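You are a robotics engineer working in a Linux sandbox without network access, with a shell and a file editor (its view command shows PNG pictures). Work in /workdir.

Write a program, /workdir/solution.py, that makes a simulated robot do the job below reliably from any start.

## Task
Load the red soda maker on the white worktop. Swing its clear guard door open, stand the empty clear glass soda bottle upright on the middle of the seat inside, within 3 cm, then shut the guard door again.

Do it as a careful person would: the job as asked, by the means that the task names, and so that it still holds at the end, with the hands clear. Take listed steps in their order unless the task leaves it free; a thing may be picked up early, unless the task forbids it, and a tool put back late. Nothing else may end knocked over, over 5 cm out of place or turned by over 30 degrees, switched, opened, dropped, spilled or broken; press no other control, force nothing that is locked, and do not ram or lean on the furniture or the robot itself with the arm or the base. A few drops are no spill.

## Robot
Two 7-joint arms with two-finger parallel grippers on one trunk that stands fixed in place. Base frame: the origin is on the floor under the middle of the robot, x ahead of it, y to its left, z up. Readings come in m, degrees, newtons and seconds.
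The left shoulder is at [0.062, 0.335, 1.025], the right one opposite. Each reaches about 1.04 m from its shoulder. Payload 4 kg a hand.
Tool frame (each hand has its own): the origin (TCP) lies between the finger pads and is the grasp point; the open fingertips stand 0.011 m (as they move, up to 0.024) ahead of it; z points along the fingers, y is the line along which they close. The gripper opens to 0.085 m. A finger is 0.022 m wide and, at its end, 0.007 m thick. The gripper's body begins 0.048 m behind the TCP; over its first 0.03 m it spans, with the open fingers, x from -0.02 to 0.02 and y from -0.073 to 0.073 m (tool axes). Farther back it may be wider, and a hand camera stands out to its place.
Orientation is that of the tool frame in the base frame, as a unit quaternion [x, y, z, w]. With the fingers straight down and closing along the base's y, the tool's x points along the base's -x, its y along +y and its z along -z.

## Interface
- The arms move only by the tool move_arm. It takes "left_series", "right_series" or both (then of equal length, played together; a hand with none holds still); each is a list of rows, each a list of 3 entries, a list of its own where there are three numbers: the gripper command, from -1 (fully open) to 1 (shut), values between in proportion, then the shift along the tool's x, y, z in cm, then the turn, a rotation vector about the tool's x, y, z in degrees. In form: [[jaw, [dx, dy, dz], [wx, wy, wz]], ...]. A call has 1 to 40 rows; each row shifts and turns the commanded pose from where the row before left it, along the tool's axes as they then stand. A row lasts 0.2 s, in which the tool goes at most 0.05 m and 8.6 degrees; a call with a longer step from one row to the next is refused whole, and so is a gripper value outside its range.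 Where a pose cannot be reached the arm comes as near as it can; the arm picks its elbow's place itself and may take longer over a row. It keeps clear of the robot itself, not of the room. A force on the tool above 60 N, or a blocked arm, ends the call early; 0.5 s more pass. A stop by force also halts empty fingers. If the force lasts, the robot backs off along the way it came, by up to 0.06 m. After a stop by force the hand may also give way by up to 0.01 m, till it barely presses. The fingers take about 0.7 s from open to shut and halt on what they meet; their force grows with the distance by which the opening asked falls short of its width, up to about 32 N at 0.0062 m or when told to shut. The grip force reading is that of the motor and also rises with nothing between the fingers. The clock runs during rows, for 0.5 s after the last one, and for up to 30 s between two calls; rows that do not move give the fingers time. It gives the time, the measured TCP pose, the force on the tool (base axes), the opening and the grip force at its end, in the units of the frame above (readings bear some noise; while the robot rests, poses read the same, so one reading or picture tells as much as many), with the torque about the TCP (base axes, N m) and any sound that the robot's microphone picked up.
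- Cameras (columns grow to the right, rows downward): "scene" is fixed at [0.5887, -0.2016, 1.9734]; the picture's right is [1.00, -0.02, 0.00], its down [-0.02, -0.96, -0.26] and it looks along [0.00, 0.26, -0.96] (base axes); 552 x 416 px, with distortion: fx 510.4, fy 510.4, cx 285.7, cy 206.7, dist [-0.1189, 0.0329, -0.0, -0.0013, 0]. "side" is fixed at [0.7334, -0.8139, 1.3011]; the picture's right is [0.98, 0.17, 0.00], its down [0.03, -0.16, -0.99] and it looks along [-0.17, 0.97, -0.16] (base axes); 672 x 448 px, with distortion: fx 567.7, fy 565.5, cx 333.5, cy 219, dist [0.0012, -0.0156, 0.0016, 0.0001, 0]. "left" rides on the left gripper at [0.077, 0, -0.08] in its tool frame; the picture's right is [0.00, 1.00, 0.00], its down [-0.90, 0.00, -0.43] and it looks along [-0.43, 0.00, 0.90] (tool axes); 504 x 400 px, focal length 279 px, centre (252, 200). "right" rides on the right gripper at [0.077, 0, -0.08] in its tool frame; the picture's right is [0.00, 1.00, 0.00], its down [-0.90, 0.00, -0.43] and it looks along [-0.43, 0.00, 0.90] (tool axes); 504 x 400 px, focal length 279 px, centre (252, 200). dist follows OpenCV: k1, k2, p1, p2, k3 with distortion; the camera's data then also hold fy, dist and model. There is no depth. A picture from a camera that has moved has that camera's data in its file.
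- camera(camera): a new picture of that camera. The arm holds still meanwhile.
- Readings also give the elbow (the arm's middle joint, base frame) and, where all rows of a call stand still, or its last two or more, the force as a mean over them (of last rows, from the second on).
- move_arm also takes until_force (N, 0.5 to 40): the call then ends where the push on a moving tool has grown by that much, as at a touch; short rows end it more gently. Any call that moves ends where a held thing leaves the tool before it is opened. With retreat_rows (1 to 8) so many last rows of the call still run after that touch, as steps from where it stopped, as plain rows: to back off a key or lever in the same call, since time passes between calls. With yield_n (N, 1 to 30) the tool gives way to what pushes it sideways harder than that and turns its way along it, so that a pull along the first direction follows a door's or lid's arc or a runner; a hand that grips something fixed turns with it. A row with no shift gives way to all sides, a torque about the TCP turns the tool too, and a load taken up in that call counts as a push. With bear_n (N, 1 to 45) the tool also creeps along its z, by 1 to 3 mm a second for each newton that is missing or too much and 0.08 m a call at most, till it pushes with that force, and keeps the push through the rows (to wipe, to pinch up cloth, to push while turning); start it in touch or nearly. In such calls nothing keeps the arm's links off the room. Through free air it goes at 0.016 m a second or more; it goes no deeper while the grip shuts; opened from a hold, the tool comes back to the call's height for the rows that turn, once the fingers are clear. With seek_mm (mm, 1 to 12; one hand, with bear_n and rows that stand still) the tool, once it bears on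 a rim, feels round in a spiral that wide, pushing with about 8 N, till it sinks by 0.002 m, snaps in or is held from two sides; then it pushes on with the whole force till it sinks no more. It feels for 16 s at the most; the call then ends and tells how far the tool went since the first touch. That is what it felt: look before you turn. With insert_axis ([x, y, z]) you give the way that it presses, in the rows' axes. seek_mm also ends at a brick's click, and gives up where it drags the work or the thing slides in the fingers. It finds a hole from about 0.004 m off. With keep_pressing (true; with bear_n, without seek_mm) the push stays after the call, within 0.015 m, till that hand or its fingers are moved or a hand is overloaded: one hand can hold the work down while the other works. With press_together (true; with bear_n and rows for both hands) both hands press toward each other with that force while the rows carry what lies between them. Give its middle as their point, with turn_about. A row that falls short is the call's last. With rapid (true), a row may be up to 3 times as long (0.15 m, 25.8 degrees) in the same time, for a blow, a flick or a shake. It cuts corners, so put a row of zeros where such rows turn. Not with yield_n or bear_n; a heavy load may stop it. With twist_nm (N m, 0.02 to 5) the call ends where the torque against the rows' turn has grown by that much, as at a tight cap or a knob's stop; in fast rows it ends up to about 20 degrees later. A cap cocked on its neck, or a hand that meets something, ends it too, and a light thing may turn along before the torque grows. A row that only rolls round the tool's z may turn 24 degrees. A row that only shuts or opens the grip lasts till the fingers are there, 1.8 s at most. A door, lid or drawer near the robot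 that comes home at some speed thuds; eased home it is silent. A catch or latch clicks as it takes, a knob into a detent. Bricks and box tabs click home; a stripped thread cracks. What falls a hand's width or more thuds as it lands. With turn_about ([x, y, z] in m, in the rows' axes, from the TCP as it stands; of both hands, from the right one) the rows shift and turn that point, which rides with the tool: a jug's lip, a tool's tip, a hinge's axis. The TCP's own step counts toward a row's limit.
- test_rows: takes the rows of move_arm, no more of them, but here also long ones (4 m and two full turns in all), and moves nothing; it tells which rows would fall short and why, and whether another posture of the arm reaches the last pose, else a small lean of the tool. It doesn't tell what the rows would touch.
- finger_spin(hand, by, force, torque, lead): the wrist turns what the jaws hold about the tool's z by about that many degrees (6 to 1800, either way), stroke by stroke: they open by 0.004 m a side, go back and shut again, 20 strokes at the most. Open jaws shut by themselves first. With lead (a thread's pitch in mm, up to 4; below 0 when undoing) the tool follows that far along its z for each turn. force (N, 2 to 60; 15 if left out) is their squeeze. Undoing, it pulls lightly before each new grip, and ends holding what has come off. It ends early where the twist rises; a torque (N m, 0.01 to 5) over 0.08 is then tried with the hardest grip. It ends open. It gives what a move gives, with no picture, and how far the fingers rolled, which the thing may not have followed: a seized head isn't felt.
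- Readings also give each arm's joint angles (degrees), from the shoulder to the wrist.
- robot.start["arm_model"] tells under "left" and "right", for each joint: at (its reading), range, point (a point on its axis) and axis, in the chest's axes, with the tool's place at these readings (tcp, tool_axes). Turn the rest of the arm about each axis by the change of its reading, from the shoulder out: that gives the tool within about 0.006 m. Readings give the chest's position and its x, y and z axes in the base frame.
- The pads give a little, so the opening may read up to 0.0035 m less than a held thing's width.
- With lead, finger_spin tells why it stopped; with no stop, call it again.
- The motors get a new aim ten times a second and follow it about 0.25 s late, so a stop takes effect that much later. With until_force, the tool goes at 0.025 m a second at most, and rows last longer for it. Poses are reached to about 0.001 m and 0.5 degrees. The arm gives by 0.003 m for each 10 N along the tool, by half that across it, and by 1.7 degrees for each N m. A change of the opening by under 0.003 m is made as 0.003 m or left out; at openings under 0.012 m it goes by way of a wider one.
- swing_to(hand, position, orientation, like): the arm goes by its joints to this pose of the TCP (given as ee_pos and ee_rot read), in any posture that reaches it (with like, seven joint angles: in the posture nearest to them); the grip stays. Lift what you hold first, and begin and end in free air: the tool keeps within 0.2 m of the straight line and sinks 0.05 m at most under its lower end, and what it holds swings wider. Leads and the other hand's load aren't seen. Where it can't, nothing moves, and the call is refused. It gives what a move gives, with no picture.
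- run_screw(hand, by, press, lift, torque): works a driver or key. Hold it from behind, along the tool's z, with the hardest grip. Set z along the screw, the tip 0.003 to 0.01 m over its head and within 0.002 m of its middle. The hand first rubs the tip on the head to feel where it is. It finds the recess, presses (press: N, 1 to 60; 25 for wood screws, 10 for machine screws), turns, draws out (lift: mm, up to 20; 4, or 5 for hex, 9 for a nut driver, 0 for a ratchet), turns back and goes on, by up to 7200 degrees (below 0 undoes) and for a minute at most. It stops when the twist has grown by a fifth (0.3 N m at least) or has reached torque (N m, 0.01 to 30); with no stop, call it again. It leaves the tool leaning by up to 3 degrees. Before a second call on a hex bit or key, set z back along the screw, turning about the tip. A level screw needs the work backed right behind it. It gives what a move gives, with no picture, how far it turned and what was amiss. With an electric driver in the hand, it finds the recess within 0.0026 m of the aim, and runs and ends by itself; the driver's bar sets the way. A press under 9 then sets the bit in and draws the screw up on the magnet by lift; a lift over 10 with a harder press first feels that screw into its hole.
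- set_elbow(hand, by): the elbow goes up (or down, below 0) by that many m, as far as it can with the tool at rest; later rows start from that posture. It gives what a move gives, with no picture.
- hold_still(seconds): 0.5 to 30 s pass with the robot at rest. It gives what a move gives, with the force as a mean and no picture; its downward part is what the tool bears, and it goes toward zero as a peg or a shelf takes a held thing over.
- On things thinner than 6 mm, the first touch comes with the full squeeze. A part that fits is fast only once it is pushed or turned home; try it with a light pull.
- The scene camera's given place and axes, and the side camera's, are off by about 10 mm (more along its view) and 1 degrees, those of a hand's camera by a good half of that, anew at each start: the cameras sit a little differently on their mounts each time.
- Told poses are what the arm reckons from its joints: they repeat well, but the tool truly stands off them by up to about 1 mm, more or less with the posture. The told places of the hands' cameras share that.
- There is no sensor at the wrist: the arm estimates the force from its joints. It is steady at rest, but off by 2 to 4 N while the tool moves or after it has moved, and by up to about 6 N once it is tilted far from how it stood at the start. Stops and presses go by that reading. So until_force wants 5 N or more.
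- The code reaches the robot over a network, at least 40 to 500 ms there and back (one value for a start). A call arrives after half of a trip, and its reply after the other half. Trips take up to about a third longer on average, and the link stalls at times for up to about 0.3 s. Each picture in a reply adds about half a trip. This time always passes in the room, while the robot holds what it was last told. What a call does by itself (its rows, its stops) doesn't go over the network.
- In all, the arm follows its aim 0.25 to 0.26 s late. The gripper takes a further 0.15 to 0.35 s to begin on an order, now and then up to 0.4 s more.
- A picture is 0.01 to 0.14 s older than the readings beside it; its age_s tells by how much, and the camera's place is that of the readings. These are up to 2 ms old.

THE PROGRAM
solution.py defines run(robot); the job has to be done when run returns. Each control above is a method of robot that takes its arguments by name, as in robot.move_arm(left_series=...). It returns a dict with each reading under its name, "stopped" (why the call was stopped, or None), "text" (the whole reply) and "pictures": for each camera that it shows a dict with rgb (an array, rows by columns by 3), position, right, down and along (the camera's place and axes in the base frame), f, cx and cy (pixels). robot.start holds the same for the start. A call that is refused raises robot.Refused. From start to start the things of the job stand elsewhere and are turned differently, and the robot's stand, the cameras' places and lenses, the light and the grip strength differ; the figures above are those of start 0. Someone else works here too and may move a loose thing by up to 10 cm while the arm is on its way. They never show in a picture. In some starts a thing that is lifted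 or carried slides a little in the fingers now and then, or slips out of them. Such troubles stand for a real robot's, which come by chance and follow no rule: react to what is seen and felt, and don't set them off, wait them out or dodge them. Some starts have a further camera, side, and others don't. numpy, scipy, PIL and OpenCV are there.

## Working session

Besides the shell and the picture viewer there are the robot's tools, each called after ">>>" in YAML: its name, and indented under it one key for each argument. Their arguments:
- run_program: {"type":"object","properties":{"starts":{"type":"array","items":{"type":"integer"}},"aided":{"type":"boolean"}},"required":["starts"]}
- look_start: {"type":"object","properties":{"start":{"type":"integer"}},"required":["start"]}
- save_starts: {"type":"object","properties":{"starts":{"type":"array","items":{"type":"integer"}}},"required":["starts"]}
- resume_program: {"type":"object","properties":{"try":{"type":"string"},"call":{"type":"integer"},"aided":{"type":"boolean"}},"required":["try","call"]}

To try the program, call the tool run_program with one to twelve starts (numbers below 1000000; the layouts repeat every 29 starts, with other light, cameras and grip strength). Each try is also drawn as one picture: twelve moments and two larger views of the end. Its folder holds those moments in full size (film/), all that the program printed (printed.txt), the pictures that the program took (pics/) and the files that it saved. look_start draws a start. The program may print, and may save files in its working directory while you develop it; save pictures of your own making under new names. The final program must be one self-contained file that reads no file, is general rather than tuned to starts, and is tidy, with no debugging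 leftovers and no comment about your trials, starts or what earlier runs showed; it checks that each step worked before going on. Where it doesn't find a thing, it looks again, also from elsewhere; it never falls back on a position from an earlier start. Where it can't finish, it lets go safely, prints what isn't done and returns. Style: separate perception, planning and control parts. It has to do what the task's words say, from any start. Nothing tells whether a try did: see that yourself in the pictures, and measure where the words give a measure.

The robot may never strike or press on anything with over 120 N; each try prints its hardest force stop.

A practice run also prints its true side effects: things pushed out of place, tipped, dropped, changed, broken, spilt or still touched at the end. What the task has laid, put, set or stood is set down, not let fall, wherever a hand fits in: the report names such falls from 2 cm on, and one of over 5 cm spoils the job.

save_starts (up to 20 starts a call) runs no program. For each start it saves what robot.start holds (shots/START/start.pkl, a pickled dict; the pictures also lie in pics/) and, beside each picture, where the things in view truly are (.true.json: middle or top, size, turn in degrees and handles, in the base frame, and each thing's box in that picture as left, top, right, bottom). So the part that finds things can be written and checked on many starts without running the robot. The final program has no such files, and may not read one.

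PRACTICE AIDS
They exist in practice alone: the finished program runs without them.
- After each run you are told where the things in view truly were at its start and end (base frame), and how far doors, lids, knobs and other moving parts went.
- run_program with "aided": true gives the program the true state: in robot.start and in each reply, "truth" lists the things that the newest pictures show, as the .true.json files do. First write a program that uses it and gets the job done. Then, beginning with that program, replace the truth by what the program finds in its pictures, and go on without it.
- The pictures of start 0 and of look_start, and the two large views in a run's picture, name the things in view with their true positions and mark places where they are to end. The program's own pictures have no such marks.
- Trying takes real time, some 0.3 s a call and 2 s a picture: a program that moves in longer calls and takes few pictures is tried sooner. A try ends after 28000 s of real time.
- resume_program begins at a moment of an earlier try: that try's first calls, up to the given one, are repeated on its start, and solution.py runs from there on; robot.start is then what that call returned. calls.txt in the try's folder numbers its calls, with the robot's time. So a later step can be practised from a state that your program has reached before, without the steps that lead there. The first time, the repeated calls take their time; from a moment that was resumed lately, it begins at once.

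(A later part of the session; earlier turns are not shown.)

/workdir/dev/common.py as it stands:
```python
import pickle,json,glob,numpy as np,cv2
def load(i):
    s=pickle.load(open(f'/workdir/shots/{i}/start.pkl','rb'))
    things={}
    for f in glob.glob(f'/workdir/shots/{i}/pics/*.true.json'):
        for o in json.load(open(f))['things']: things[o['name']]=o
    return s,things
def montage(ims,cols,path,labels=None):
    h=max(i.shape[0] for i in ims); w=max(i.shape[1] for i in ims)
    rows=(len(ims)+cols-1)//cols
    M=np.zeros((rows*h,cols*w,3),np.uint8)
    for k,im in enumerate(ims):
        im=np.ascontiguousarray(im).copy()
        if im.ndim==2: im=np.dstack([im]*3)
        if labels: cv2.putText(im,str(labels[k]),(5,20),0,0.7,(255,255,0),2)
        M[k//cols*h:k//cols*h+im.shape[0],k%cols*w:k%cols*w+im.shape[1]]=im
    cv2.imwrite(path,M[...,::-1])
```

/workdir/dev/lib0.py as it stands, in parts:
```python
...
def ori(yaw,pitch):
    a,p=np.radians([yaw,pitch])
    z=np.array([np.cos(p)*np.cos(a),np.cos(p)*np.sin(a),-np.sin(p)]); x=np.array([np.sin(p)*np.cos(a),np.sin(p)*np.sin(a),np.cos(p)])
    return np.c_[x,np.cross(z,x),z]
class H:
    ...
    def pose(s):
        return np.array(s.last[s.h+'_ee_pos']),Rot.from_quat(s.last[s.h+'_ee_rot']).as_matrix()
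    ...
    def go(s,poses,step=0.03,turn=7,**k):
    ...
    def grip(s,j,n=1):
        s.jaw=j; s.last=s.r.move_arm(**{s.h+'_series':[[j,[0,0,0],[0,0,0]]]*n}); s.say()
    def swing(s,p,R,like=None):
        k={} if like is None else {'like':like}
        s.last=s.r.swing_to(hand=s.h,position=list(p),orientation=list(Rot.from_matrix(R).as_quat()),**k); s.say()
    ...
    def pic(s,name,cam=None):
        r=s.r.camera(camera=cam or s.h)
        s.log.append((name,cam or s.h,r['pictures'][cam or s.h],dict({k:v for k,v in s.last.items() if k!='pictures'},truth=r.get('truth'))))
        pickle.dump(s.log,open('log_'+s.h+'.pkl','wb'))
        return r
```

View /workdir/view/a.png

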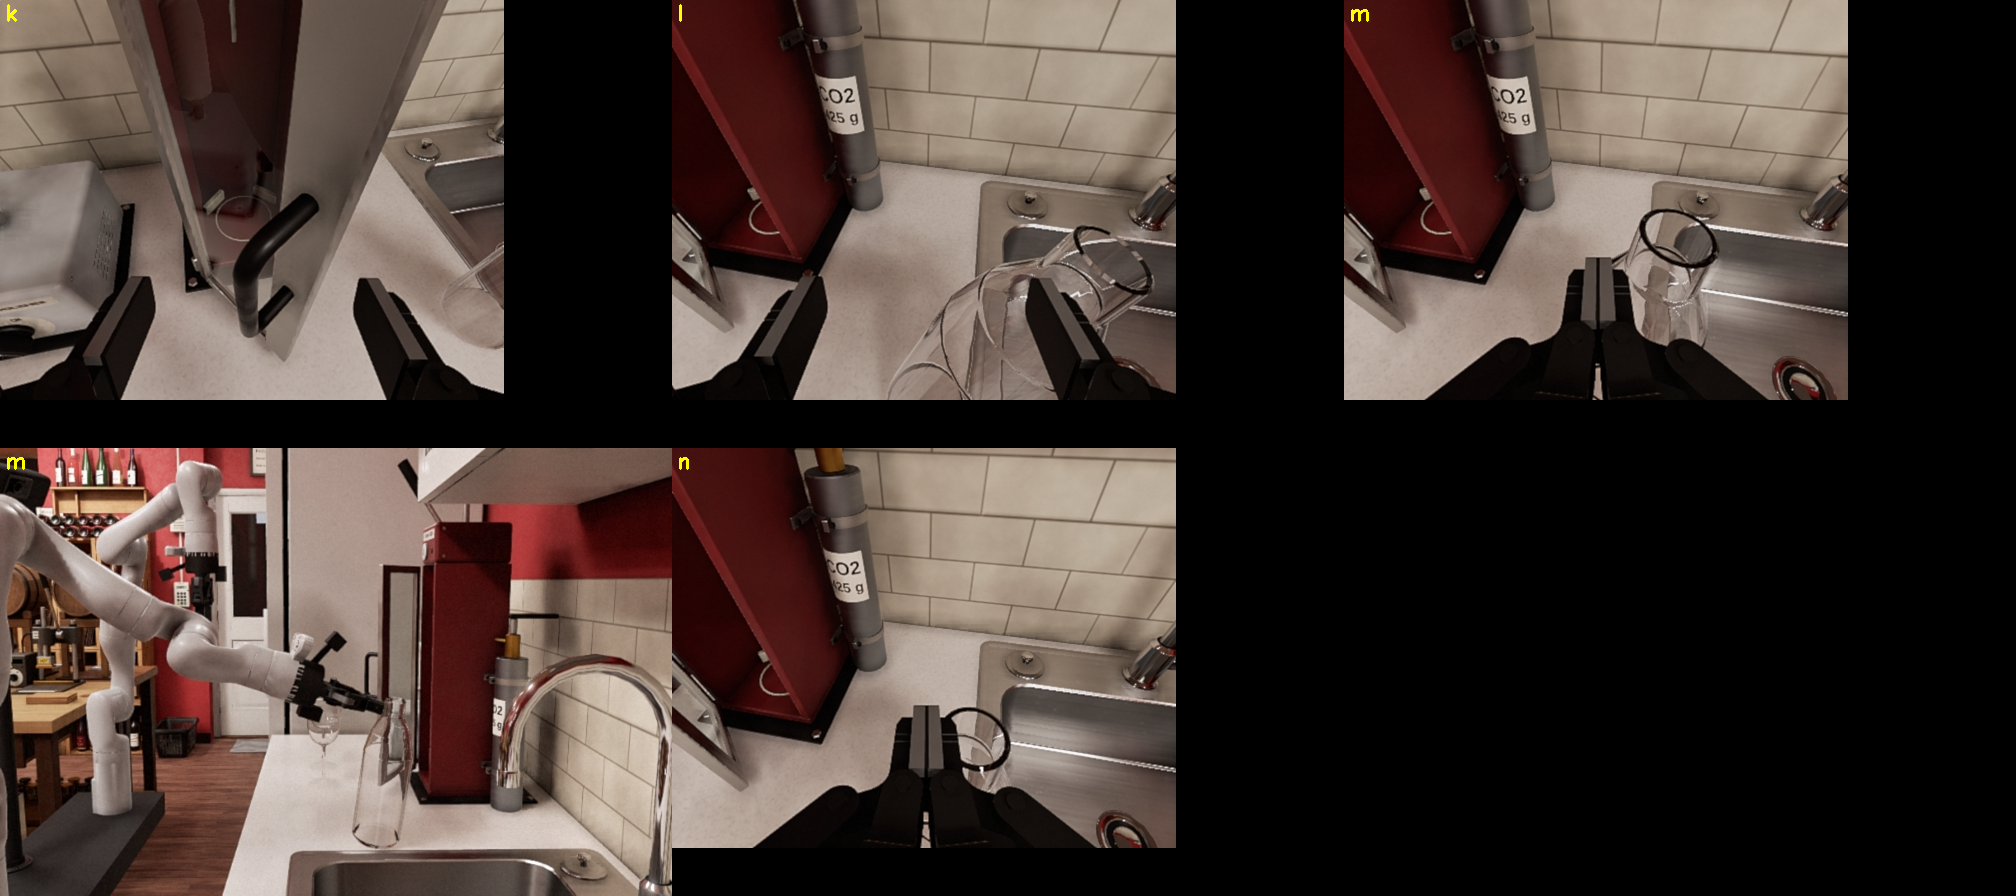

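```bash
cd /workdir
cd dev; cat > kin.py <<'E'
import numpy as np
from scipy.spatial.transform import Rotation as Rot
class Arm:
    def __init__(s,start,side):
        m=start['arm_model'][side]; C=np.array(start['chest axes']).T; o=np.array(start['chest position'])
        s.at=np.radians(m['at']); s.rng=np.radians(m['range']); s.P=np.array(m['point'])@C.T+o; s.A=np.array(m['axis'])@C.T; s.A/=np.linalg.norm(s.A,axis=1)[:,None]
        s.t=C@np.array(m['tcp'])+o; s.R=C@np.array(m['tool_axes']).T
    def fk(s,q):
        R=np.eye(3); t=np.zeros(3); P=[];A=[]
        for i in range(7):
            p=R@s.P[i]+t; a=R@s.A[i]; P.append(p);A.append(a)
            r=Rot.from_rotvec(a*(q[i]-s.at[i])).as_matrix(); R=r@R; t=r@(t-p)+p
        return R@s.t+t,R@s.R,np.array(P),np.array(A)
    def jac(s,q):
        p,R,P,A=s.fk(q); return p,R,np.r_[np.cross(A,p-P).T,A.T],P
E
python3 -c "
from common import *; from kin import *
np.set_printoptions(precision=1,suppress=True,linewidth=200)
s,_=load(13); a=Arm(s,'right')
M=pickle.load(open('../runs/005_start13/mv_right.pkl','rb'))
for b,rows,e in M:
    q0=np.radians(b['right_joint angles']); q1=np.radians(e['right_joint angles'])
    if e['stopped'] or any('reach' in k for k in e): continue
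    q=q0.copy(); p,R,J,P=a.jac(q)
    for r in rows:
        for k in range(4):
            p=p+R@np.array(r[1])/400; R=R@Rot.from_rotvec(np.radians(r[2])/4).as_matrix()
            for it in range(3):
                pp,RR,J,P=a.jac(q); err=np.r_[p-pp,Rot.from_matrix(R@RR.T).as_rotvec()]
                q=q+J.T@np.linalg.solve(J@J.T+1e-5*np.eye(6),err)
    pp,RR,J,P=a.jac(q1); n=np.linalg.svd(J)[2][-1]; n*=np.sign(n[0])
    print(len(rows),np.degrees(q1),'dq',np.degrees(q1-q),'null',np.round(n*10),'fkerr',1000*(pp-e['right_ee_pos']),'elb',100*P[3])
"
```

```text
8 [ 10.    1.2   6.7  66.1 -26.2 102.8 120.9] dq [-0.3  0.1 -0.9 -0.2  0.1 -0.2 -0.4] null [ 7. -0.  7.  0. -0.  0.  0.] fkerr [-0.   0.1  0.4] elb [  7.  -33.4 144.5]
8 [  3.1  -9.2   9.1  85.2 -38.3  76.   86. ] dq [ 0.1  0.2 -0.2 -0.4  0.2  0.2 -0.5] null [ 8. -0.  6.  0.  2. -1. -1.] fkerr [ 0.1 -0.9  0.2] elb [ -0.6 -33.9 144. ]
8 [-12.1 -16.5 -13.8  95.4 -27.1  44.3  26.3] dq [ 0.8  0.2  0.1 -0.1  0.4 -0.5 -0.6] null [ 7.  0.  4.  0.  4. -1. -4.] fkerr [ 0.1 -0.5 -0.2] elb [ -5.9 -31.  142.8]
8 [  7.    9.8 -23.   94.2  53.2  19.1 -54.5] dq [ 9.  -1.1 10.7  0.5 -4.5 -1.6  2.8] null [ 6. -1.  7.  0. -3. -1.  3.] fkerr [-0.  -0.1  0.3] elb [ 12.9 -32.8 144. ]
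3 [ 12.1  21.4 -16.9  85.6  61.5  16.3 -60.1] dq [ 0.2 -0.1  0.7  0.1 -0.3 -0.5  0.5] null [ 4. -1.  6.  0. -5. -2.  4.] fkerr [ 0.2 -0.9  0.3] elb [ 21.  -30.4 141.7]
4 [ 13.8  28.3 -15.2  79.   62.5  15.9 -60. ] dq [ 0.5 -0.1  0.7  0.3 -0.  -0.6 -0.1] null [ 3. -1.  6.  0. -6. -2.  4.] fkerr [-0.  -0.1 -0.5] elb [ 25.4 -28.8 139.6]
4 [ 17.1  27.6 -11.8  79.6  64.5  17.1 -64.5] dq [ 0.1  0.1  0.5 -0.2  0.2 -0.1 -0.4] null [ 4. -1.  6.  0. -6. -2.  4.] fkerr [-0.5  0.1  0.2] elb [ 24.7 -27.8 139.8]
4 [ 22.   26.   -9.5  81.7  69.8  21.6 -73.5] dq [-1.5 -0.1 -2.3  0.2  1.2  0.7 -0.5] null [ 4. -1.  7.  0. -5. -2.  2.] fkerr [-0.2  0.6  0.1] elb [ 23.2 -26.7 140.3]
4 [ 35.5  26.7  -5.3  80.5  74.   39.  -86.9] dq [ 0.5 -0.3  0.5  0.7  0.5 -0.1 -1. ] null [ 5. -0.  7.  0. -4. -3.  1.] fkerr [ 0.1  0.2 -0. ] elb [ 21.7 -22.5 140.1]
4 [ 45.4  32.8  -4.7  69.8  70.6  57.3 -89.3] dq [ 0.3 -0.2  0.   0.1 -0.2 -0.1 -0.1] null [ 4. -0.  7.  0. -4. -3.  1.] fkerr [ 0.2 -0.1  0.3] elb [ 22.4 -17.2 137.9]
8 [  35.7   20.4    0.    93.9   83.9   35.2 -100.3] dq [ 0.4 -0.1  0.3 -0.1 -0.5  0.2  0.4] null [ 6. -0.  8.  0. -2. -3.  0.] fkerr [0.  0.2 0.2] elb [ 18.2 -24.9 141.9]
8 [   9.2   14.1   -6.5  108.   137.7   14.6 -140.7] dq [ 0.6 -0.3  0.6  0.2 -1.  -0.1  0.9] null [ 5. -0.  6.  0.  4. -1. -5.] fkerr [-0.   0.2  1. ] elb [ 16.1 -31.9 143.3]
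4 [ -32.1   19.5  -43.3  109.7  164.2   15.3 -151.8] dq [-5.8  1.9 -7.9  0.1 -9.5  1.2 11.7] null [ 3. -1.  4.  0.  6. -1. -7.] fkerr [-0.2 -0.  -0. ] elb [ 17.2 -40.9 142.3]
2 [ -35.1   17.5  -46.5  106.5  156.4   10.4 -144.9] dq [-2.8  1.  -4.   0.1 -6.2  1.   7.1] null [ 2. -1.  3.  0.  6. -1. -7.] fkerr [-0.1  0.1 -0.1] elb [ 15.6 -40.6 142.8]
7 [  22.4   23.1  -15.    92.2   96.7   31.3 -103.7] dq [ 0.6 -0.3  1.4 -0.1 -1.6 -1.2  1.1] null [ 5. -1.  8.  0. -2. -3. -1.] fkerr [ 0.6 -1.  -0.6] elb [ 21.3 -27.3 141.3]
4 [ 24.3  26.8 -15.   84.2  90.6  42.5 -96. ] dq [ 1.7  1.3 -0.1 -2.  -1.5  1.6  1.3] null [ 5. -1.  8.  0. -3. -3. -0.] fkerr [-0.3  0.5 -0.8] elb [ 23.4 -25.8 140.1]
5 [ 29.6  11.2 -18.9  97.8  84.3  51.  -95.9] dq [ 0.4  0.2  0.3 -0.3 -0.1 -0.1 -0.1] null [ 6. -1.  8.  0. -1. -2.  0.] fkerr [-0.1 -0.3  0.1] elb [ 13.2 -29.6 143.8]
```

```bash
cd /workdir
cd dev; cat > kin.py <<'E'
import numpy as np
from scipy.spatial.transform import Rotation
class Arm:
    def __init__(self, start, hand):
        model = start["arm_model"][hand]
        chest = np.array(start["chest axes"]).T
        origin = np.array(start["chest position"])
        self.zero = np.radians(model["at"])
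        self.limits = np.radians(model["range"])
        self.points = np.array(model["point"]) @ chest.T + origin
        axes = np.array(model["axis"]) @ chest.T
        self.axes = axes / np.linalg.norm(axes, axis=1, keepdims=True)
        self.skew = np.array([np.cross(np.eye(3), a) for a in self.axes])
        self.tcp = chest @ model["tcp"] + origin
        self.tool = Rotation.from_matrix(chest @ np.array(model["tool_axes"]).T).as_matrix()

    def forward(self, q):
        turn = (q - self.zero)[:, :, None, None]
        each = np.eye(3) + np.sin(turn) * self.skew + (1 - np.cos(turn)) * (self.skew @ self.skew)
        rot, at = np.tile(np.eye(3), (len(q), 1, 1)), np.tile(self.points[0], (len(q), 1))
        links = np.diff(np.vstack([self.points, self.tcp]), axis=0)
        joints, axes = [], []
        for i in range(7):
            joints.append(at)
            axes.append(rot @ self.axes[i])
            rot = rot @ each[:, i]
            at = at + rot @ links[i]
        return at, rot @ self.tool, np.stack(joints, 1), np.stack(axes, 1)

    def solve(self, q, pos, rot, steps, damping=0.01):
        for _ in range(steps + 1):
            at, now, joints, axes = self.forward(q)
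            error = np.hstack([pos - at, Rotation.from_matrix(rot @ now.transpose(0, 2, 1)).as_rotvec()])
            if _ == steps: break
            jac = np.concatenate([np.cross(axes, at[:, None] - joints), axes], 2)
            gram = jac.transpose(0, 2, 1) @ jac + damping ** 2 * np.eye(6)
            step = (jac @ np.linalg.solve(gram, error[..., None]))[..., 0]
            step /= np.maximum(1, np.abs(step).max(1, keepdims=True) / 0.5)
            q = q + step
        return q, np.linalg.norm(error * [1, 1, 1, .3, .3, .3], axis=1)

    def postures(self,pos,rot,n=200,seed=0):
        q=np.random.default_rng(seed).uniform(*self.limits.T,(n,7))
        q,e=self.solve(q,pos,rot,30,0.03); q=(q+np.pi)%(2*np.pi)-np.pi
        ok=(e<1e-3)&np.all((q>self.limits[:,0]+.1)&(q<self.limits[:,1]-.1),1)
        return q[ok]
E
python3 -c "
from common import *; from kin import *; from lib0 import ori
import time
np.set_printoptions(precision=0,suppress=True,linewidth=200)
s,_=load(13)
for side,p,o in [('left',[0.73,-0.02,1.21],(-28,25)),('left',[0.72,0,1.18],(0,10)),('right',[0.72,0,1.18],(0,10)),('left',[.33,.38,1.4],(-30,20)),('right',[.33,-.38,1.4],(30,20))]:
    a=Arm(s,side); t=time.time(); q=a.postures(np.array(p),ori(*o),400); print(side,p,len(q),time.time()-t,np.degrees(a.zero))
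    el=a.forward(q)[2][:,3]
    k=np.argsort(np.abs(q-a.zero).max(1))[:30:5]
    for i in k: print('  ',np.degrees(q[i]),100*el[i])
"
```

```text
left [0.73, -0.02, 1.21] 295 0.03748035430908203 [ 28.  10.  -7.  54.   1. 116. 145.]
   [ 64.  33.  64.  81. -79.  32.  58.] [ 17.  12. 138.]
   [ 53.  27.  42.  80. -63.  22.  50.] [ 18.  18. 140.]
   [ 49.  25.  34.  80. -55.  19.  45.] [ 19.  20. 140.]
   [  69.   58.  106.   81. -109.   66.   53.] [ 20.   0. 125.]
   [ 35.  24.  13.  80. -27.  13.  23.] [ 20.  24. 141.]
   [ 31.  24.   6.  79. -15.  13.  14.] [ 21.  25. 141.]
left [0.72, 0, 1.18] 283 0.03466796875 [ 28.  10.  -7.  54.   1. 116. 145.]
   [ 85.  54.  84.  91. -85.   5.  31.] [ 10.  -1. 127.]
   [ 81.  43.  67.  91. -89.  -9.  46.] [ 12.   4. 133.]
   [ 84.  51.  80.  91. -69.   2.  18.] [ 10.   0. 128.]
   [-101.  -49. -105.   88. -127.   -1.   79.] [ 11.   1. 129.]
   [-101.  -50. -105.   88. -129.   -1.   81.] [ 11.   1. 129.]
   [ 76.  39.  56.  91. -85. -17.  47.] [ 13.   7. 135.]
right [0.72, 0, 1.18] 284 0.03887486457824707 [ 26.   6.  -6.  58.   1. 116. 149.]
   [ 85.  62.  95.  91. -92.  16.  31.] [ 10.   4. 122.]
   [-99. -64. -84.  88. -93.  18.  30.] [ 11.   5. 121.]
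   [ 80.  43.  67.  91. -89.  -9.  46.] [ 12.  -4. 133.]
   [-101.  -49. -105.   88. -124.   -1.   76.] [ 11.  -1. 129.]
   [-101.  -49. -105.   88. -129.   -1.   81.] [ 11.  -1. 129.]
   [-106.  -86.  -53.   88. -109.   50.   18.] [ 17.   7. 105.]
left [0.33, 0.38, 1.4] 150 0.03615880012512207 [ 28.  10.  -7.  54.   1. 116. 145.]
   [-36. -20.  28.  92. -62. 100.  77.] [ -6.  25. 142.]
   [-15. -25.  36.  92. -54.  89.  71.] [-11.  29. 141.]
   [-48. -18.  22.  92. -66. 105.  80.] [ -3.  24. 143.]
   [ -0. -30.  38.  92. -45.  81.  64.] [-15.  34. 139.]
   [ 13. -35.  38.  92. -35.  74.  55.] [-17.  39. 137.]
   [ 34. -44.  33.  92. -12.  65.  34.] [-18.  50. 133.]
right [0.33, -0.38, 1.4] 150 0.03516554832458496 [ 26.   6.  -6.  58.   1. 116. 149.]
   [-40. -19.  26.  92. -64. 101.  78.] [ -5. -25. 142.]
   [-48. -18.  22.  92. -66. 105.  80.] [ -3. -24. 143.]
   [-13. -25.  36.  92. -53.  88.  70.] [-11. -30. 141.]
   [-56. -17.  17.  92. -68. 108.  81.] [ -1. -23. 143.]
   [ 13. -35.  38.  92. -35.  74.  55.] [-17. -39. 137.]
   [ 34. -44.  33.  92. -12.  65.  34.] [-18. -50. 133.]
```

```bash
cd /workdir; cat dev/lib0.py > solution.py; cat >> solution.py <<'E'
def run(robot):
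    T={t['name']:t for t in robot.start['truth']}
    piv=np.array(T['soda maker guard door']['pivot']); hd=np.array(T['soda maker guard door']['handles'][0]); b=np.array(T['soda bottle']['centre']); seat=np.array(T['soda maker cabin']['top'])
    r=H(robot,'right'); h=H(robot,'left'); h.chunk=r.chunk=10
    r.swing([.33,-.38,1.4],ori(30,20),[0,-30,38,92,-45,81,64]); r.pic('rest')
    h.swing([.33,.34,1.4],ori(-30,20),[0,-30,38,92,-45,81,64]); h.pic('rest')
    h.swing([.55,.15,1.33],ori(-20,15),[10,0,-10,100,0,20,0]); h.pic('a')
    h.go([([.62,0.02,1.30],ori(-5,5))]); h.pic('a2')
    def hp(a):
        p=piv+Rot.from_euler('z',-a,degrees=True).apply(hd-piv); p[2]=1.175; return p
    R=ori(-25,25); h.jaw=0
    h.swing(hp(0)-0.15*R[:,2],R,[10,25,-30,85,70,25,-60]); h.pic('b')
    h.go([(hp(0)-0.06*R[:,2],R)]); h.pic('c')
    h.go([(hp(0)-0.008*R[:,2],R)],step=0.015)
    h.grip(1); h.pic('e'); h.pic('e','side')
    for a0,a1 in [(0,30),(30,60),(60,80),(80,95),(95,106)]:
        P=[]
        for a in np.linspace(a0,a1,7)[1:]:
            R=ori(-25-a*0.15,25); P.append((hp(a)-0.008*R[:,2],R))
        h.go(P); h.pic('o%d'%a1)
    h.pic('o','side');h.pic('o','scene'); r.pic('o')
    h.grip(0.3)
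    p,R=h.pose()
    h.go([(p-0.08*R[:,2],R)]); h.pic('f')
    h.jaw=-1
    h.go([([.55,.25,1.30],ori(-35,20))]); h.pic('f2')
    h.swing([.33,.34,1.4],ori(-30,20),[0,-30,38,92,-45,81,64]); h.pic('rest2')
    r.swing([0.55,-0.12,1.3],ori(15,15),[15,15,-20,95,80,40,-90]); r.pic('g')
    r.go([([0.6,-0.01,1.33],ori(0,-5))]); r.pic('h')
    r.go([([0.7,-0.03,1.22],ori(5,5))]); r.pic('h2');r.pic('h2','side')
    r.go([([0.68,-0.15,1.27],ori(30,5))]); r.pic('i')
    R=ori(10,10); b[2]=1.146
    r.go([(b-0.15*R[:,2]+[0,0,0.1],R)]); r.pic('j')
    r.go([(b-0.12*R[:,2]+[0,0,0.0],R)]); r.pic('j2')
    r.go([(b-0.06*R[:,2],R)]); r.pic('k')
    r.go([(b-0.006*R[:,2],R)],step=0.015); r.pic('l')
    r.grip(1); r.pic('m'); r.pic('m','side')
    r.go([(b-0.006*R[:,2]+[0,0,0.03],R)],step=0.015); r.pic('n')
    print(robot.hold_still(seconds=1)['right_wrist_force'])
    R=ori(2,10); s=seat+[0,0,0.246]
    r.go([([0.74,-0.06,s[2]],R)],step=0.02); r.pic('p')
    r.go([([0.79,-0.005,s[2]],R)],step=0.02); r.pic('q')
    r.go([(s-0.01*R[:,2],R)],step=0.015,until_force=8); r.pic('r'); r.pic('r','side'); r.pic('r','scene'); h.pic('r')
    r.go([(s-0.01*R[:,2]-[0,0,0.015],R)],step=0.003,until_force=6); r.pic('s')
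    r.grip(-0.1); r.pic('t')
    p,R=r.pose()
    r.go([(p-0.06*R[:,2],R)],step=0.015); r.pic('u')
    r.go([(p-0.2*R[:,2],R)]); r.pic('v'); r.pic('v','scene')
    r.jaw=-1
    r.go([([0.6,-0.06,1.28],ori(10,15))]); r.pic('w')
E
```

```text
(no output)
```

>>> run_program:
  starts: [13]
  aided: true

```text
start 13: the program ran to its end; ended at 110 s after 80 calls; force stops 0; side effects: none; picture: runs/006_start13/film.png
truly, at the start (base frame, m): soda maker guard door middle [0.833, -0.007, 1.16], turned to 0.0 degrees (shut 0.0, open 110.0); soda bottle middle [0.711, -0.269, 1.035], turned -102.0 degrees; soda maker cabin top [0.915, 0.0, 0.93], turned -90.0 degrees; spotted red wine glass middle [0.625, 0.162, 1.017], turned 15.0 degrees; spotted white wine glass middle [0.625, 0.032, 1.007], turned 143.0 degrees
truly, at the end (base frame, m): soda maker guard door middle [0.75, 0.099, 1.16], turned to 110.0 degrees (shut 0.0, open 110.0); soda bottle middle [0.901, 0.002, 1.055], turned -106.0 degrees; spotted white wine glass middle [0.625, 0.032, 1.007], turned 143.0 degrees; soda maker gas key middle [0.836, 0.02, 1.416], slid to -0.0 (shut 0.0, open 0.003); spotted red wine glass middle [0.625, 0.162, 1.017], turned 15.0 degrees; soda maker head middle [0.915, 0.0, 1.404], slid to 0.0 (shut 0.0, open 0.179); soda maker clamp lever middle [0.852, 0.102, 1.529], turned to 0.0 degrees (shut 0.0, open 85.0); gas cylinder valve middle [1.014, -0.115, 1.286], turned to 0.0 degrees (shut 0.0, open 90.0)
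truly, parts that move: soda maker guard door turns from 0 (shut) to 110 (open) degrees: 0 at the start, 0 to 110 on the way, 110 at the end; soda maker gas key slides from 0 (shut) to 3 (open) mm: -0 at the start, -0 to -0 on the way, -0 at the end; soda maker clamp lever turns from 0 (shut) to 85 (open) degrees: 0 at the start, 0 to 0 on the way, 0 at the end; soda maker head slides from 0 (shut) to 179 (open) mm: 0 at the start, 0 to 0 on the way, 0 at the end; polishing mop turns from 0 (shut) to 360 (open) degrees: 0 at the start, 0 to 0 on the way, 0 at the end; gas cylinder valve turns from 0 (shut) to 90 (open) degrees: 0 at the start, 0 to 0 on the way, 0 at the end; glass polisher power switch turns from 0 (shut) to 70 (open) degrees: 0 at the start, 0 to 0 on the way, 0 at the end; tap spout turns from 0 (shut) to 60 (open) degrees: 0 at the start, 0 to 0 on the way, 0 at the end
0.4, 0.1, -4.4] T [-0.5, 0.16, -0.18] gap 0.0344 32.8 stop None [107.0] [("right joints allow a turn about the tool's z of", [160.0, -330.0])]
[0.3, 0.8, -4.1]
t 86.0 [0.7372, -0.0793, 1.1753] [-3.7, 38.2, -58.2, 97.2, 127.7, 60.5, -113.1] F [1.7, -1.0, -2.6] T [-0.16, 0.33, -0.17] gap 0.0344 31.9 stop None [107.0] [("right joints allow a turn about the tool's z of", [120.0, -360.0])]
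t 87.6 [0.7404, -0.0602, 1.177] [0.2, 39.5, -57.1, 94.1, 126.6, 62.7, -111.3] F [1.9, -0.1, -5.3] T [-0.12, -0.15, -0.14] gap 0.0344 31.1 stop None [107.0] [("right joints allow a turn about the tool's z of", [120.0, -310.0])]
t 89.4 [0.79, -0.0048, 1.1752] [9.1, 46.9, -53.9, 78.5, 125.5, 61.5, -103.7] F [1.3, 0.0, -3.2] T [-0.29, 0.35, -0.19] gap 0.0344 32.0 stop None [107.0] [("right joints allow a turn about the tool's z of", [120.0, -300.0])]
t 95.0 [0.8951, 0.0003, 1.1784] [12.5, 56.8, -51.8, 54.4, 123.6, 49.9, -89.6] F [-1.1, 0.3, -3.1] T [-0.51, 0.4, -0.25] gap 0.0344 32.0 stop stopped in row 8 (right hand): the force on the tool changed by as much as was asked; the commanded pose now lies on the row's line, as far along as the tool got [107.6] [("right joints allow a turn about the tool's z of", [120.0, -270.0])]
t 97.5 [0.8951, 0.0, 1.1779] [12.6, 56.8, -51.5, 54.3, 123.3, 50.1, -89.5] F [-1.3, 2.6, -2.6] T [-0.44, 0.4, -0.4] gap 0.0344 31.3 stop stopped in row 4 (right hand): the force on the tool changed by as much as was asked; the commanded pose now lies on the row's line, as far along as the tool got [107.6] [("right joints allow a turn about the tool's z of", [120.0, -270.0])]
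t 103.4 [0.8953, -0.0001, 1.1773] [12.7, 56.8, -51.4, 54.2, 123.2, 50.1, -89.3] F [-0.9, 2.9, -1.1] T [-0.42, 0.55, -0.29] gap 0.0344 0.0 stop None [110.0] [("right joints allow a turn about the tool's z of", [120.0, -270.0])]
t 106.0 [0.8358, -0.0021, 1.1876] [10.7, 49.9, -51.9, 67.8, 123.3, 55.6, -96.7] F [2.0, -1.1, 3.7] T [-0.2, 0.57, -0.09] gap 0.0466 0.1 stop None [110.0] [("right joints allow a turn about the tool's z of", [120.0, -280.0])]
t 107.9 [0.6994, -0.008, 1.2117] [8.2, 36.7, -57.7, 90.5, 119.1, 67.7, -106.6] F [2.6, 0.2, 2.6] T [-0.3, 0.27, -0.17] gap 0.0466 0.0 stop None [110.0] [("right joints allow a turn about the tool's z of", [120.0, -290.0])]
t 110.1 [0.5995, -0.0597, 1.2797] [-19.8, 13.7, -74.1, 100.7, 96.4, 45.6, -95.3] F [2.4, -0.3, 2.3] T [-0.22, 0.42, -0.08] gap 0.0851 0.0 stop None [110.0] [("right joints allow a turn about the tool's z of", [80.0, -270.0])]
```

```bash
cd /workdir; sed 's/(".* joints allow[^)]*)//; s/stop None//; s/; the commanded.*\(got\|one\)//; s/ T \[[^]]*\]//' runs/006_start13/printed.txt | cut -c1-220 | head -30; cd dev; python3 -c "
from common import *
L=pickle.load(open('../runs/006_start13/log_right.pkl','rb'))+pickle.load(open('../runs/006_start13/log_left.pkl','rb'))
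D={(n,c):p for n,c,p,l in L}
K=[('rest','right'),('rest','left'),('o106','left'),('f2','left'),('g','right'),('h','right'),('h2','right'),('j2','right'),('m','right'),('q','right'),('r','right'),('t','right'),('u','right'),('w','right'),('r','left'),('r','scene')]
montage([D[k]['rgb'][:400,:504] for k in K],4,'../view/a.png',[' '.join(k) for k in K])
"
```

```text
t 5.1 [0.3299, -0.3804, 1.3999] [-0.6, -29.5, 38.3, 92.3, -45.8, 81.4, 64.1] F [1.3, 0.0, 2.5] gap 0.0851 0.1  [0.0] []
t 10.5 [0.3296, 0.34, 1.3998] [-4.8, -31.7, 29.3, 95.1, -45.8, 77.7, 60.5] F [-0.4, 1.8, -0.1] gap 0.0851 0.0  [0.0] []
t 15.1 [0.55, 0.1499, 1.3295] [12.5, -12.4, -5.7, 107.2, -12.5, 10.1, 11.6] F [-1.5, 2.3, -0.4] gap 0.0851 0.1  [0.0] []
t 18.2 [0.62, 0.0201, 1.2995] [-79.5, -36.4, -88.8, 97.4, -13.0, -0.1, -23.5] F [0.5, 2.0, 0.9] gap 0.0851 0.0  [0.0] []
t 23.1 [0.669, -0.0031, 1.238] [4.0, 18.4, -37.4, 86.2, 58.6, 21.4, -52.7] F [-0.5, 0.9, -0.4] gap 0.0851 0.2  [0.0] []
t 25.1 [0.742, -0.0364, 1.1998] [11.3, 30.1, -32.0, 75.3, 63.8, 22.1, -53.4] F [-0.1, 3.2, 0.2] gap 0.0425 0.1  [0.0] []
t 26.8 [0.7854, -0.0569, 1.1786] [13.3, 37.6, -32.0, 66.7, 63.2, 23.2, -49.9] F [0.1, 1.7, -0.1] gap 0.0425 0.1  [0.0] []
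t 28.3 [0.7854, -0.0566, 1.1791] [13.8, 37.4, -31.0, 67.0, 63.9, 22.8, -51.0] F [-0.4, 3.5, 1.4] gap 0.0096 33.1  [0.0] []
t 30.6 [0.7234, -0.0207, 1.1789] [5.1, 28.0, -33.8, 83.2, 61.9, 13.0, -49.7] F [4.3, 3.3, 1.5] gap 0.0096 32.7  [30.1] []
t 32.8 [0.6864, 0.041, 1.1791] [-17.8, 25.4, -52.5, 93.8, 56.4, 7.2, -36.8] F [2.6, 2.3, 1.5] gap 0.0096 32.5  [59.2] []
t 35.1 [0.6808, 0.0912, 1.1794] [-36.3, 32.9, -72.9, 95.3, 53.9, 12.4, -23.0] F [-4.1, -0.4, 4.1] gap 0.01 32.5  [79.7] []
t 37.2 [0.6893, 0.1272, 1.1794] [-43.1, 40.0, -81.7, 93.9, 53.3, 17.2, -14.1] F [-6.1, 0.9, 6.8] gap 0.0096 32.5  [95.0] []
t 39.4 [0.7025, 0.1533, 1.1792] [-45.7, 47.6, -88.3, 90.7, 54.2, 23.2, -7.1] F [-7.6, 3.7, 7.1] gap 0.01 33.0  [106.9] []
t 42.2 [0.7027, 0.1537, 1.1791] [-45.8, 47.4, -88.2, 90.8, 54.3, 23.0, -7.1] F [-0.9, 2.2, -0.2] gap 0.0303 0.2  [107.0] []
t 43.5 [0.6506, 0.2016, 1.2084] [-58.5, 47.4, -99.9, 95.0, 48.7, 29.1, -3.4] F [0.2, 2.6, -0.5] gap 0.0303 0.0  [107.0] []
t 45.5 [0.5504, 0.2501, 1.3004] [-82.8, 43.7, -122.9, 101.4, 44.2, 33.4, -7.8] F [0.3, 1.5, -1.2] gap 0.0851 0.0  [107.0] []
t 53.8 [0.33, 0.3399, 1.4] [-4.5, -32.0, 29.2, 95.3, -45.6, 77.1, 60.0] F [0.1, 2.2, 0.0] gap 0.0851 0.0  [107.0] []
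t 62.0 [0.5502, -0.1204, 1.2994] [23.0, -9.1, -8.3, 110.3, 74.2, 16.0, -79.1] F [1.1, -1.0, 2.1] gap 0.0851 0.0  [107.0] []
t 64.5 [0.5991, -0.0091, 1.3312] [35.5, 16.5, -24.2, 98.1, 113.6, 66.0, -117.8] F [0.7, -0.8, 0.1] gap 0.0851 0.1  [107.0] []
t 66.9 [0.7019, -0.0308, 1.2191] [22.4, 25.3, -23.7, 98.3, 124.1, 49.8, -127.1] F [-0.9, 0.5, 2.1] gap 0.0851 0.1  [107.0] []
t 69.7 [0.6794, -0.1499, 1.2706] [-50.8, 30.6, -80.8, 105.4, 175.9, 16.0, -146.1] F [1.2, -1.6, 0.1] gap 0.0851 0.1  [107.0] []
t 72.0 [0.5659, -0.2942, 1.2712] [-111.1, 22.3, -125.6, 121.6, 139.4, 13.9, -123.5] F [1.9, 2.1, 3.6] gap 0.0851 0.1  [107.0] []
t 73.9 [0.5941, -0.2901, 1.1669] [-73.2, 28.8, -93.4, 132.0, 156.5, 38.7, -133.6] F [0.8, 0.4, 2.5] gap 0.0851 0.1  [107.0] []
t 75.5 [0.6533, -0.2793, 1.1566] [-57.4, 33.4, -80.6, 124.4, 156.2, 40.6, -130.0] F [0.6, 1.4, 1.5] gap 0.0851 0.1  [107.0] []
t 77.2 [0.7054, -0.2697, 1.1481] [-47.9, 38.4, -73.3, 116.9, 157.5, 40.5, -127.1] F [-1.1, -0.2, 2.2] gap 0.0851 0.0  [107.0] []
t 79.8 [0.7046, -0.2704, 1.1483] [-48.0, 38.5, -73.4, 117.0, 157.5, 40.7, -127.2] F [-0.6, -1.5, 4.9] gap 0.0344 32.5  [107.0] []
t 81.4 [0.7052, -0.2692, 1.1763] [-50.0, 34.0, -74.7, 113.8, 152.4, 34.2, -125.6] F [0.4, 0.1, -4.4] gap 0.0344 32.8  [107.0] []
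[0.3, 0.8, -4.1]
t 86.0 [0.7372, -0.0793, 1.1753] [-3.7, 38.2, -58.2, 97.2, 127.7, 60.5, -113.1] F [1.7, -1.0, -2.6] gap 0.0344 31.9  [107.0] []
t 87.6 [0.7404, -0.0602, 1.177] [0.2, 39.5, -57.1, 94.1, 126.6, 62.7, -111.3] F [1.9, -0.1, -5.3] gap 0.0344 31.1  [107.0] []
```

View /workdir/view/a.png

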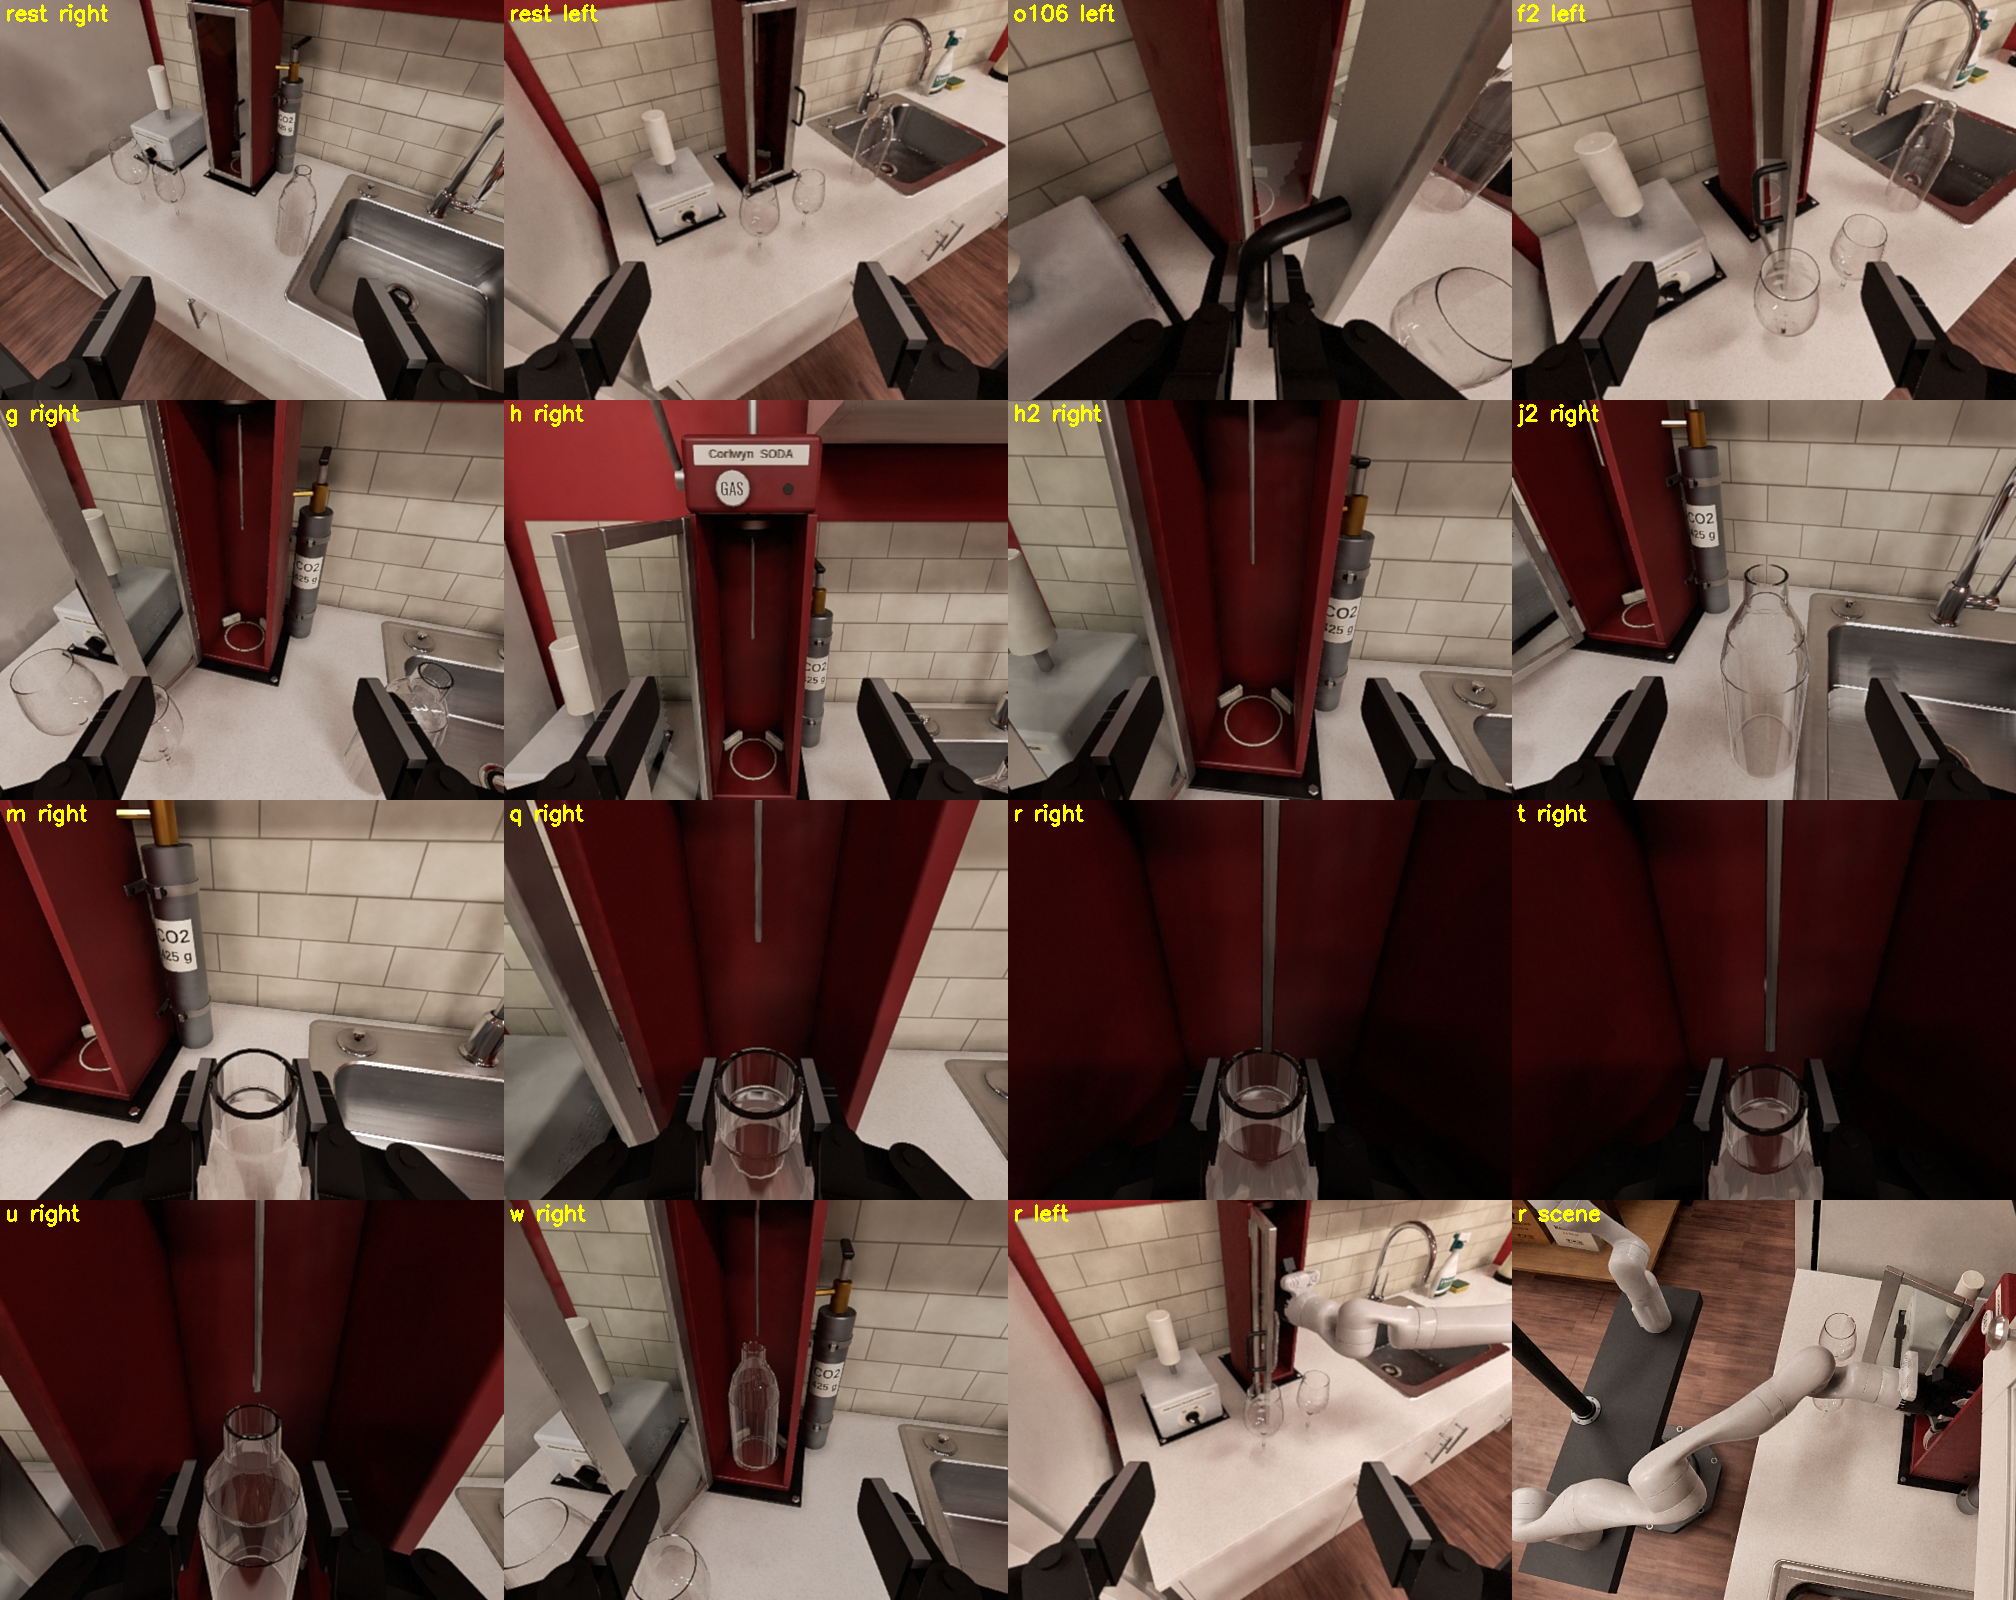

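```bash
cd /workdir
cd dev; cat > geo.py <<'E'
from common import *
from scipy.spatial.transform import Rotation as Rot
def proj(p,X,m=np.zeros(6)):
    R=np.array([p['right'],p['down'],p['along']]); c=(np.asarray(X)-p['position'])@R.T
    c=Rot.from_rotvec(m[3:]).apply(c-m[:3])
    u=c[...,:2]/c[...,2:]
    if 'dist' in p:
        k1,k2,p1,p2,k3=p['dist']; x,y=u[...,0],u[...,1]; r2=x*x+y*y; f=1+k1*r2+k2*r2**2+k3*r2**3
        u=np.stack([x*f+2*p1*x*y+p2*(r2+2*x*x),y*f+p1*(r2+2*y*y)+2*p2*x*y],-1)
    return u*[p['f'],p.get('fy',p['f'])]+[p['cx'],p['cy']]
def crop(im,x0,y0,x1,y1,k,gamma=0.7,grid=20):
    c=cv2.resize(im[y0:y1,x0:x1],None,fx=k,fy=k,interpolation=cv2.INTER_CUBIC)
    c=(255*(c/255.)**gamma).astype(np.uint8)
    if grid:
        for x in range(-(-x0//grid)*grid,x1,grid):
            X=int((x-x0+.5)*k); cv2.line(c,(X,0),(X,8),(0,255,0)); cv2.putText(c,str(x),(X-10,20),0,.35,(0,255,0))
        for y in range(-(-y0//grid)*grid,y1,grid):
            Y=int((y-y0+.5)*k); cv2.line(c,(0,Y),(8,Y),(0,255,0)); cv2.putText(c,str(y),(10,Y+4),0,.35,(0,255,0))
    return c
def logs(run):
    L=[]
    for f in glob.glob(f'/workdir/runs/{run}*/log_*.pkl'): L+=pickle.load(open(f,'rb'))
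    return {(n,c):(p,l) for n,c,p,l in L}
E
python3 -c "
from geo import *
D=logs('006')
montage([crop(D['h2','right'][0]['rgb'],120,150,370,400,4),crop(D['a2','left'][0]['rgb'],130,150,380,400,4),crop(D['h','right'][0]['rgb'],30,10,330,200,3.3),crop(D['a2','left'][0]['rgb'],130,0,380,150,4)],2,'../view/a.png')
"
```

```text
(no output)
```

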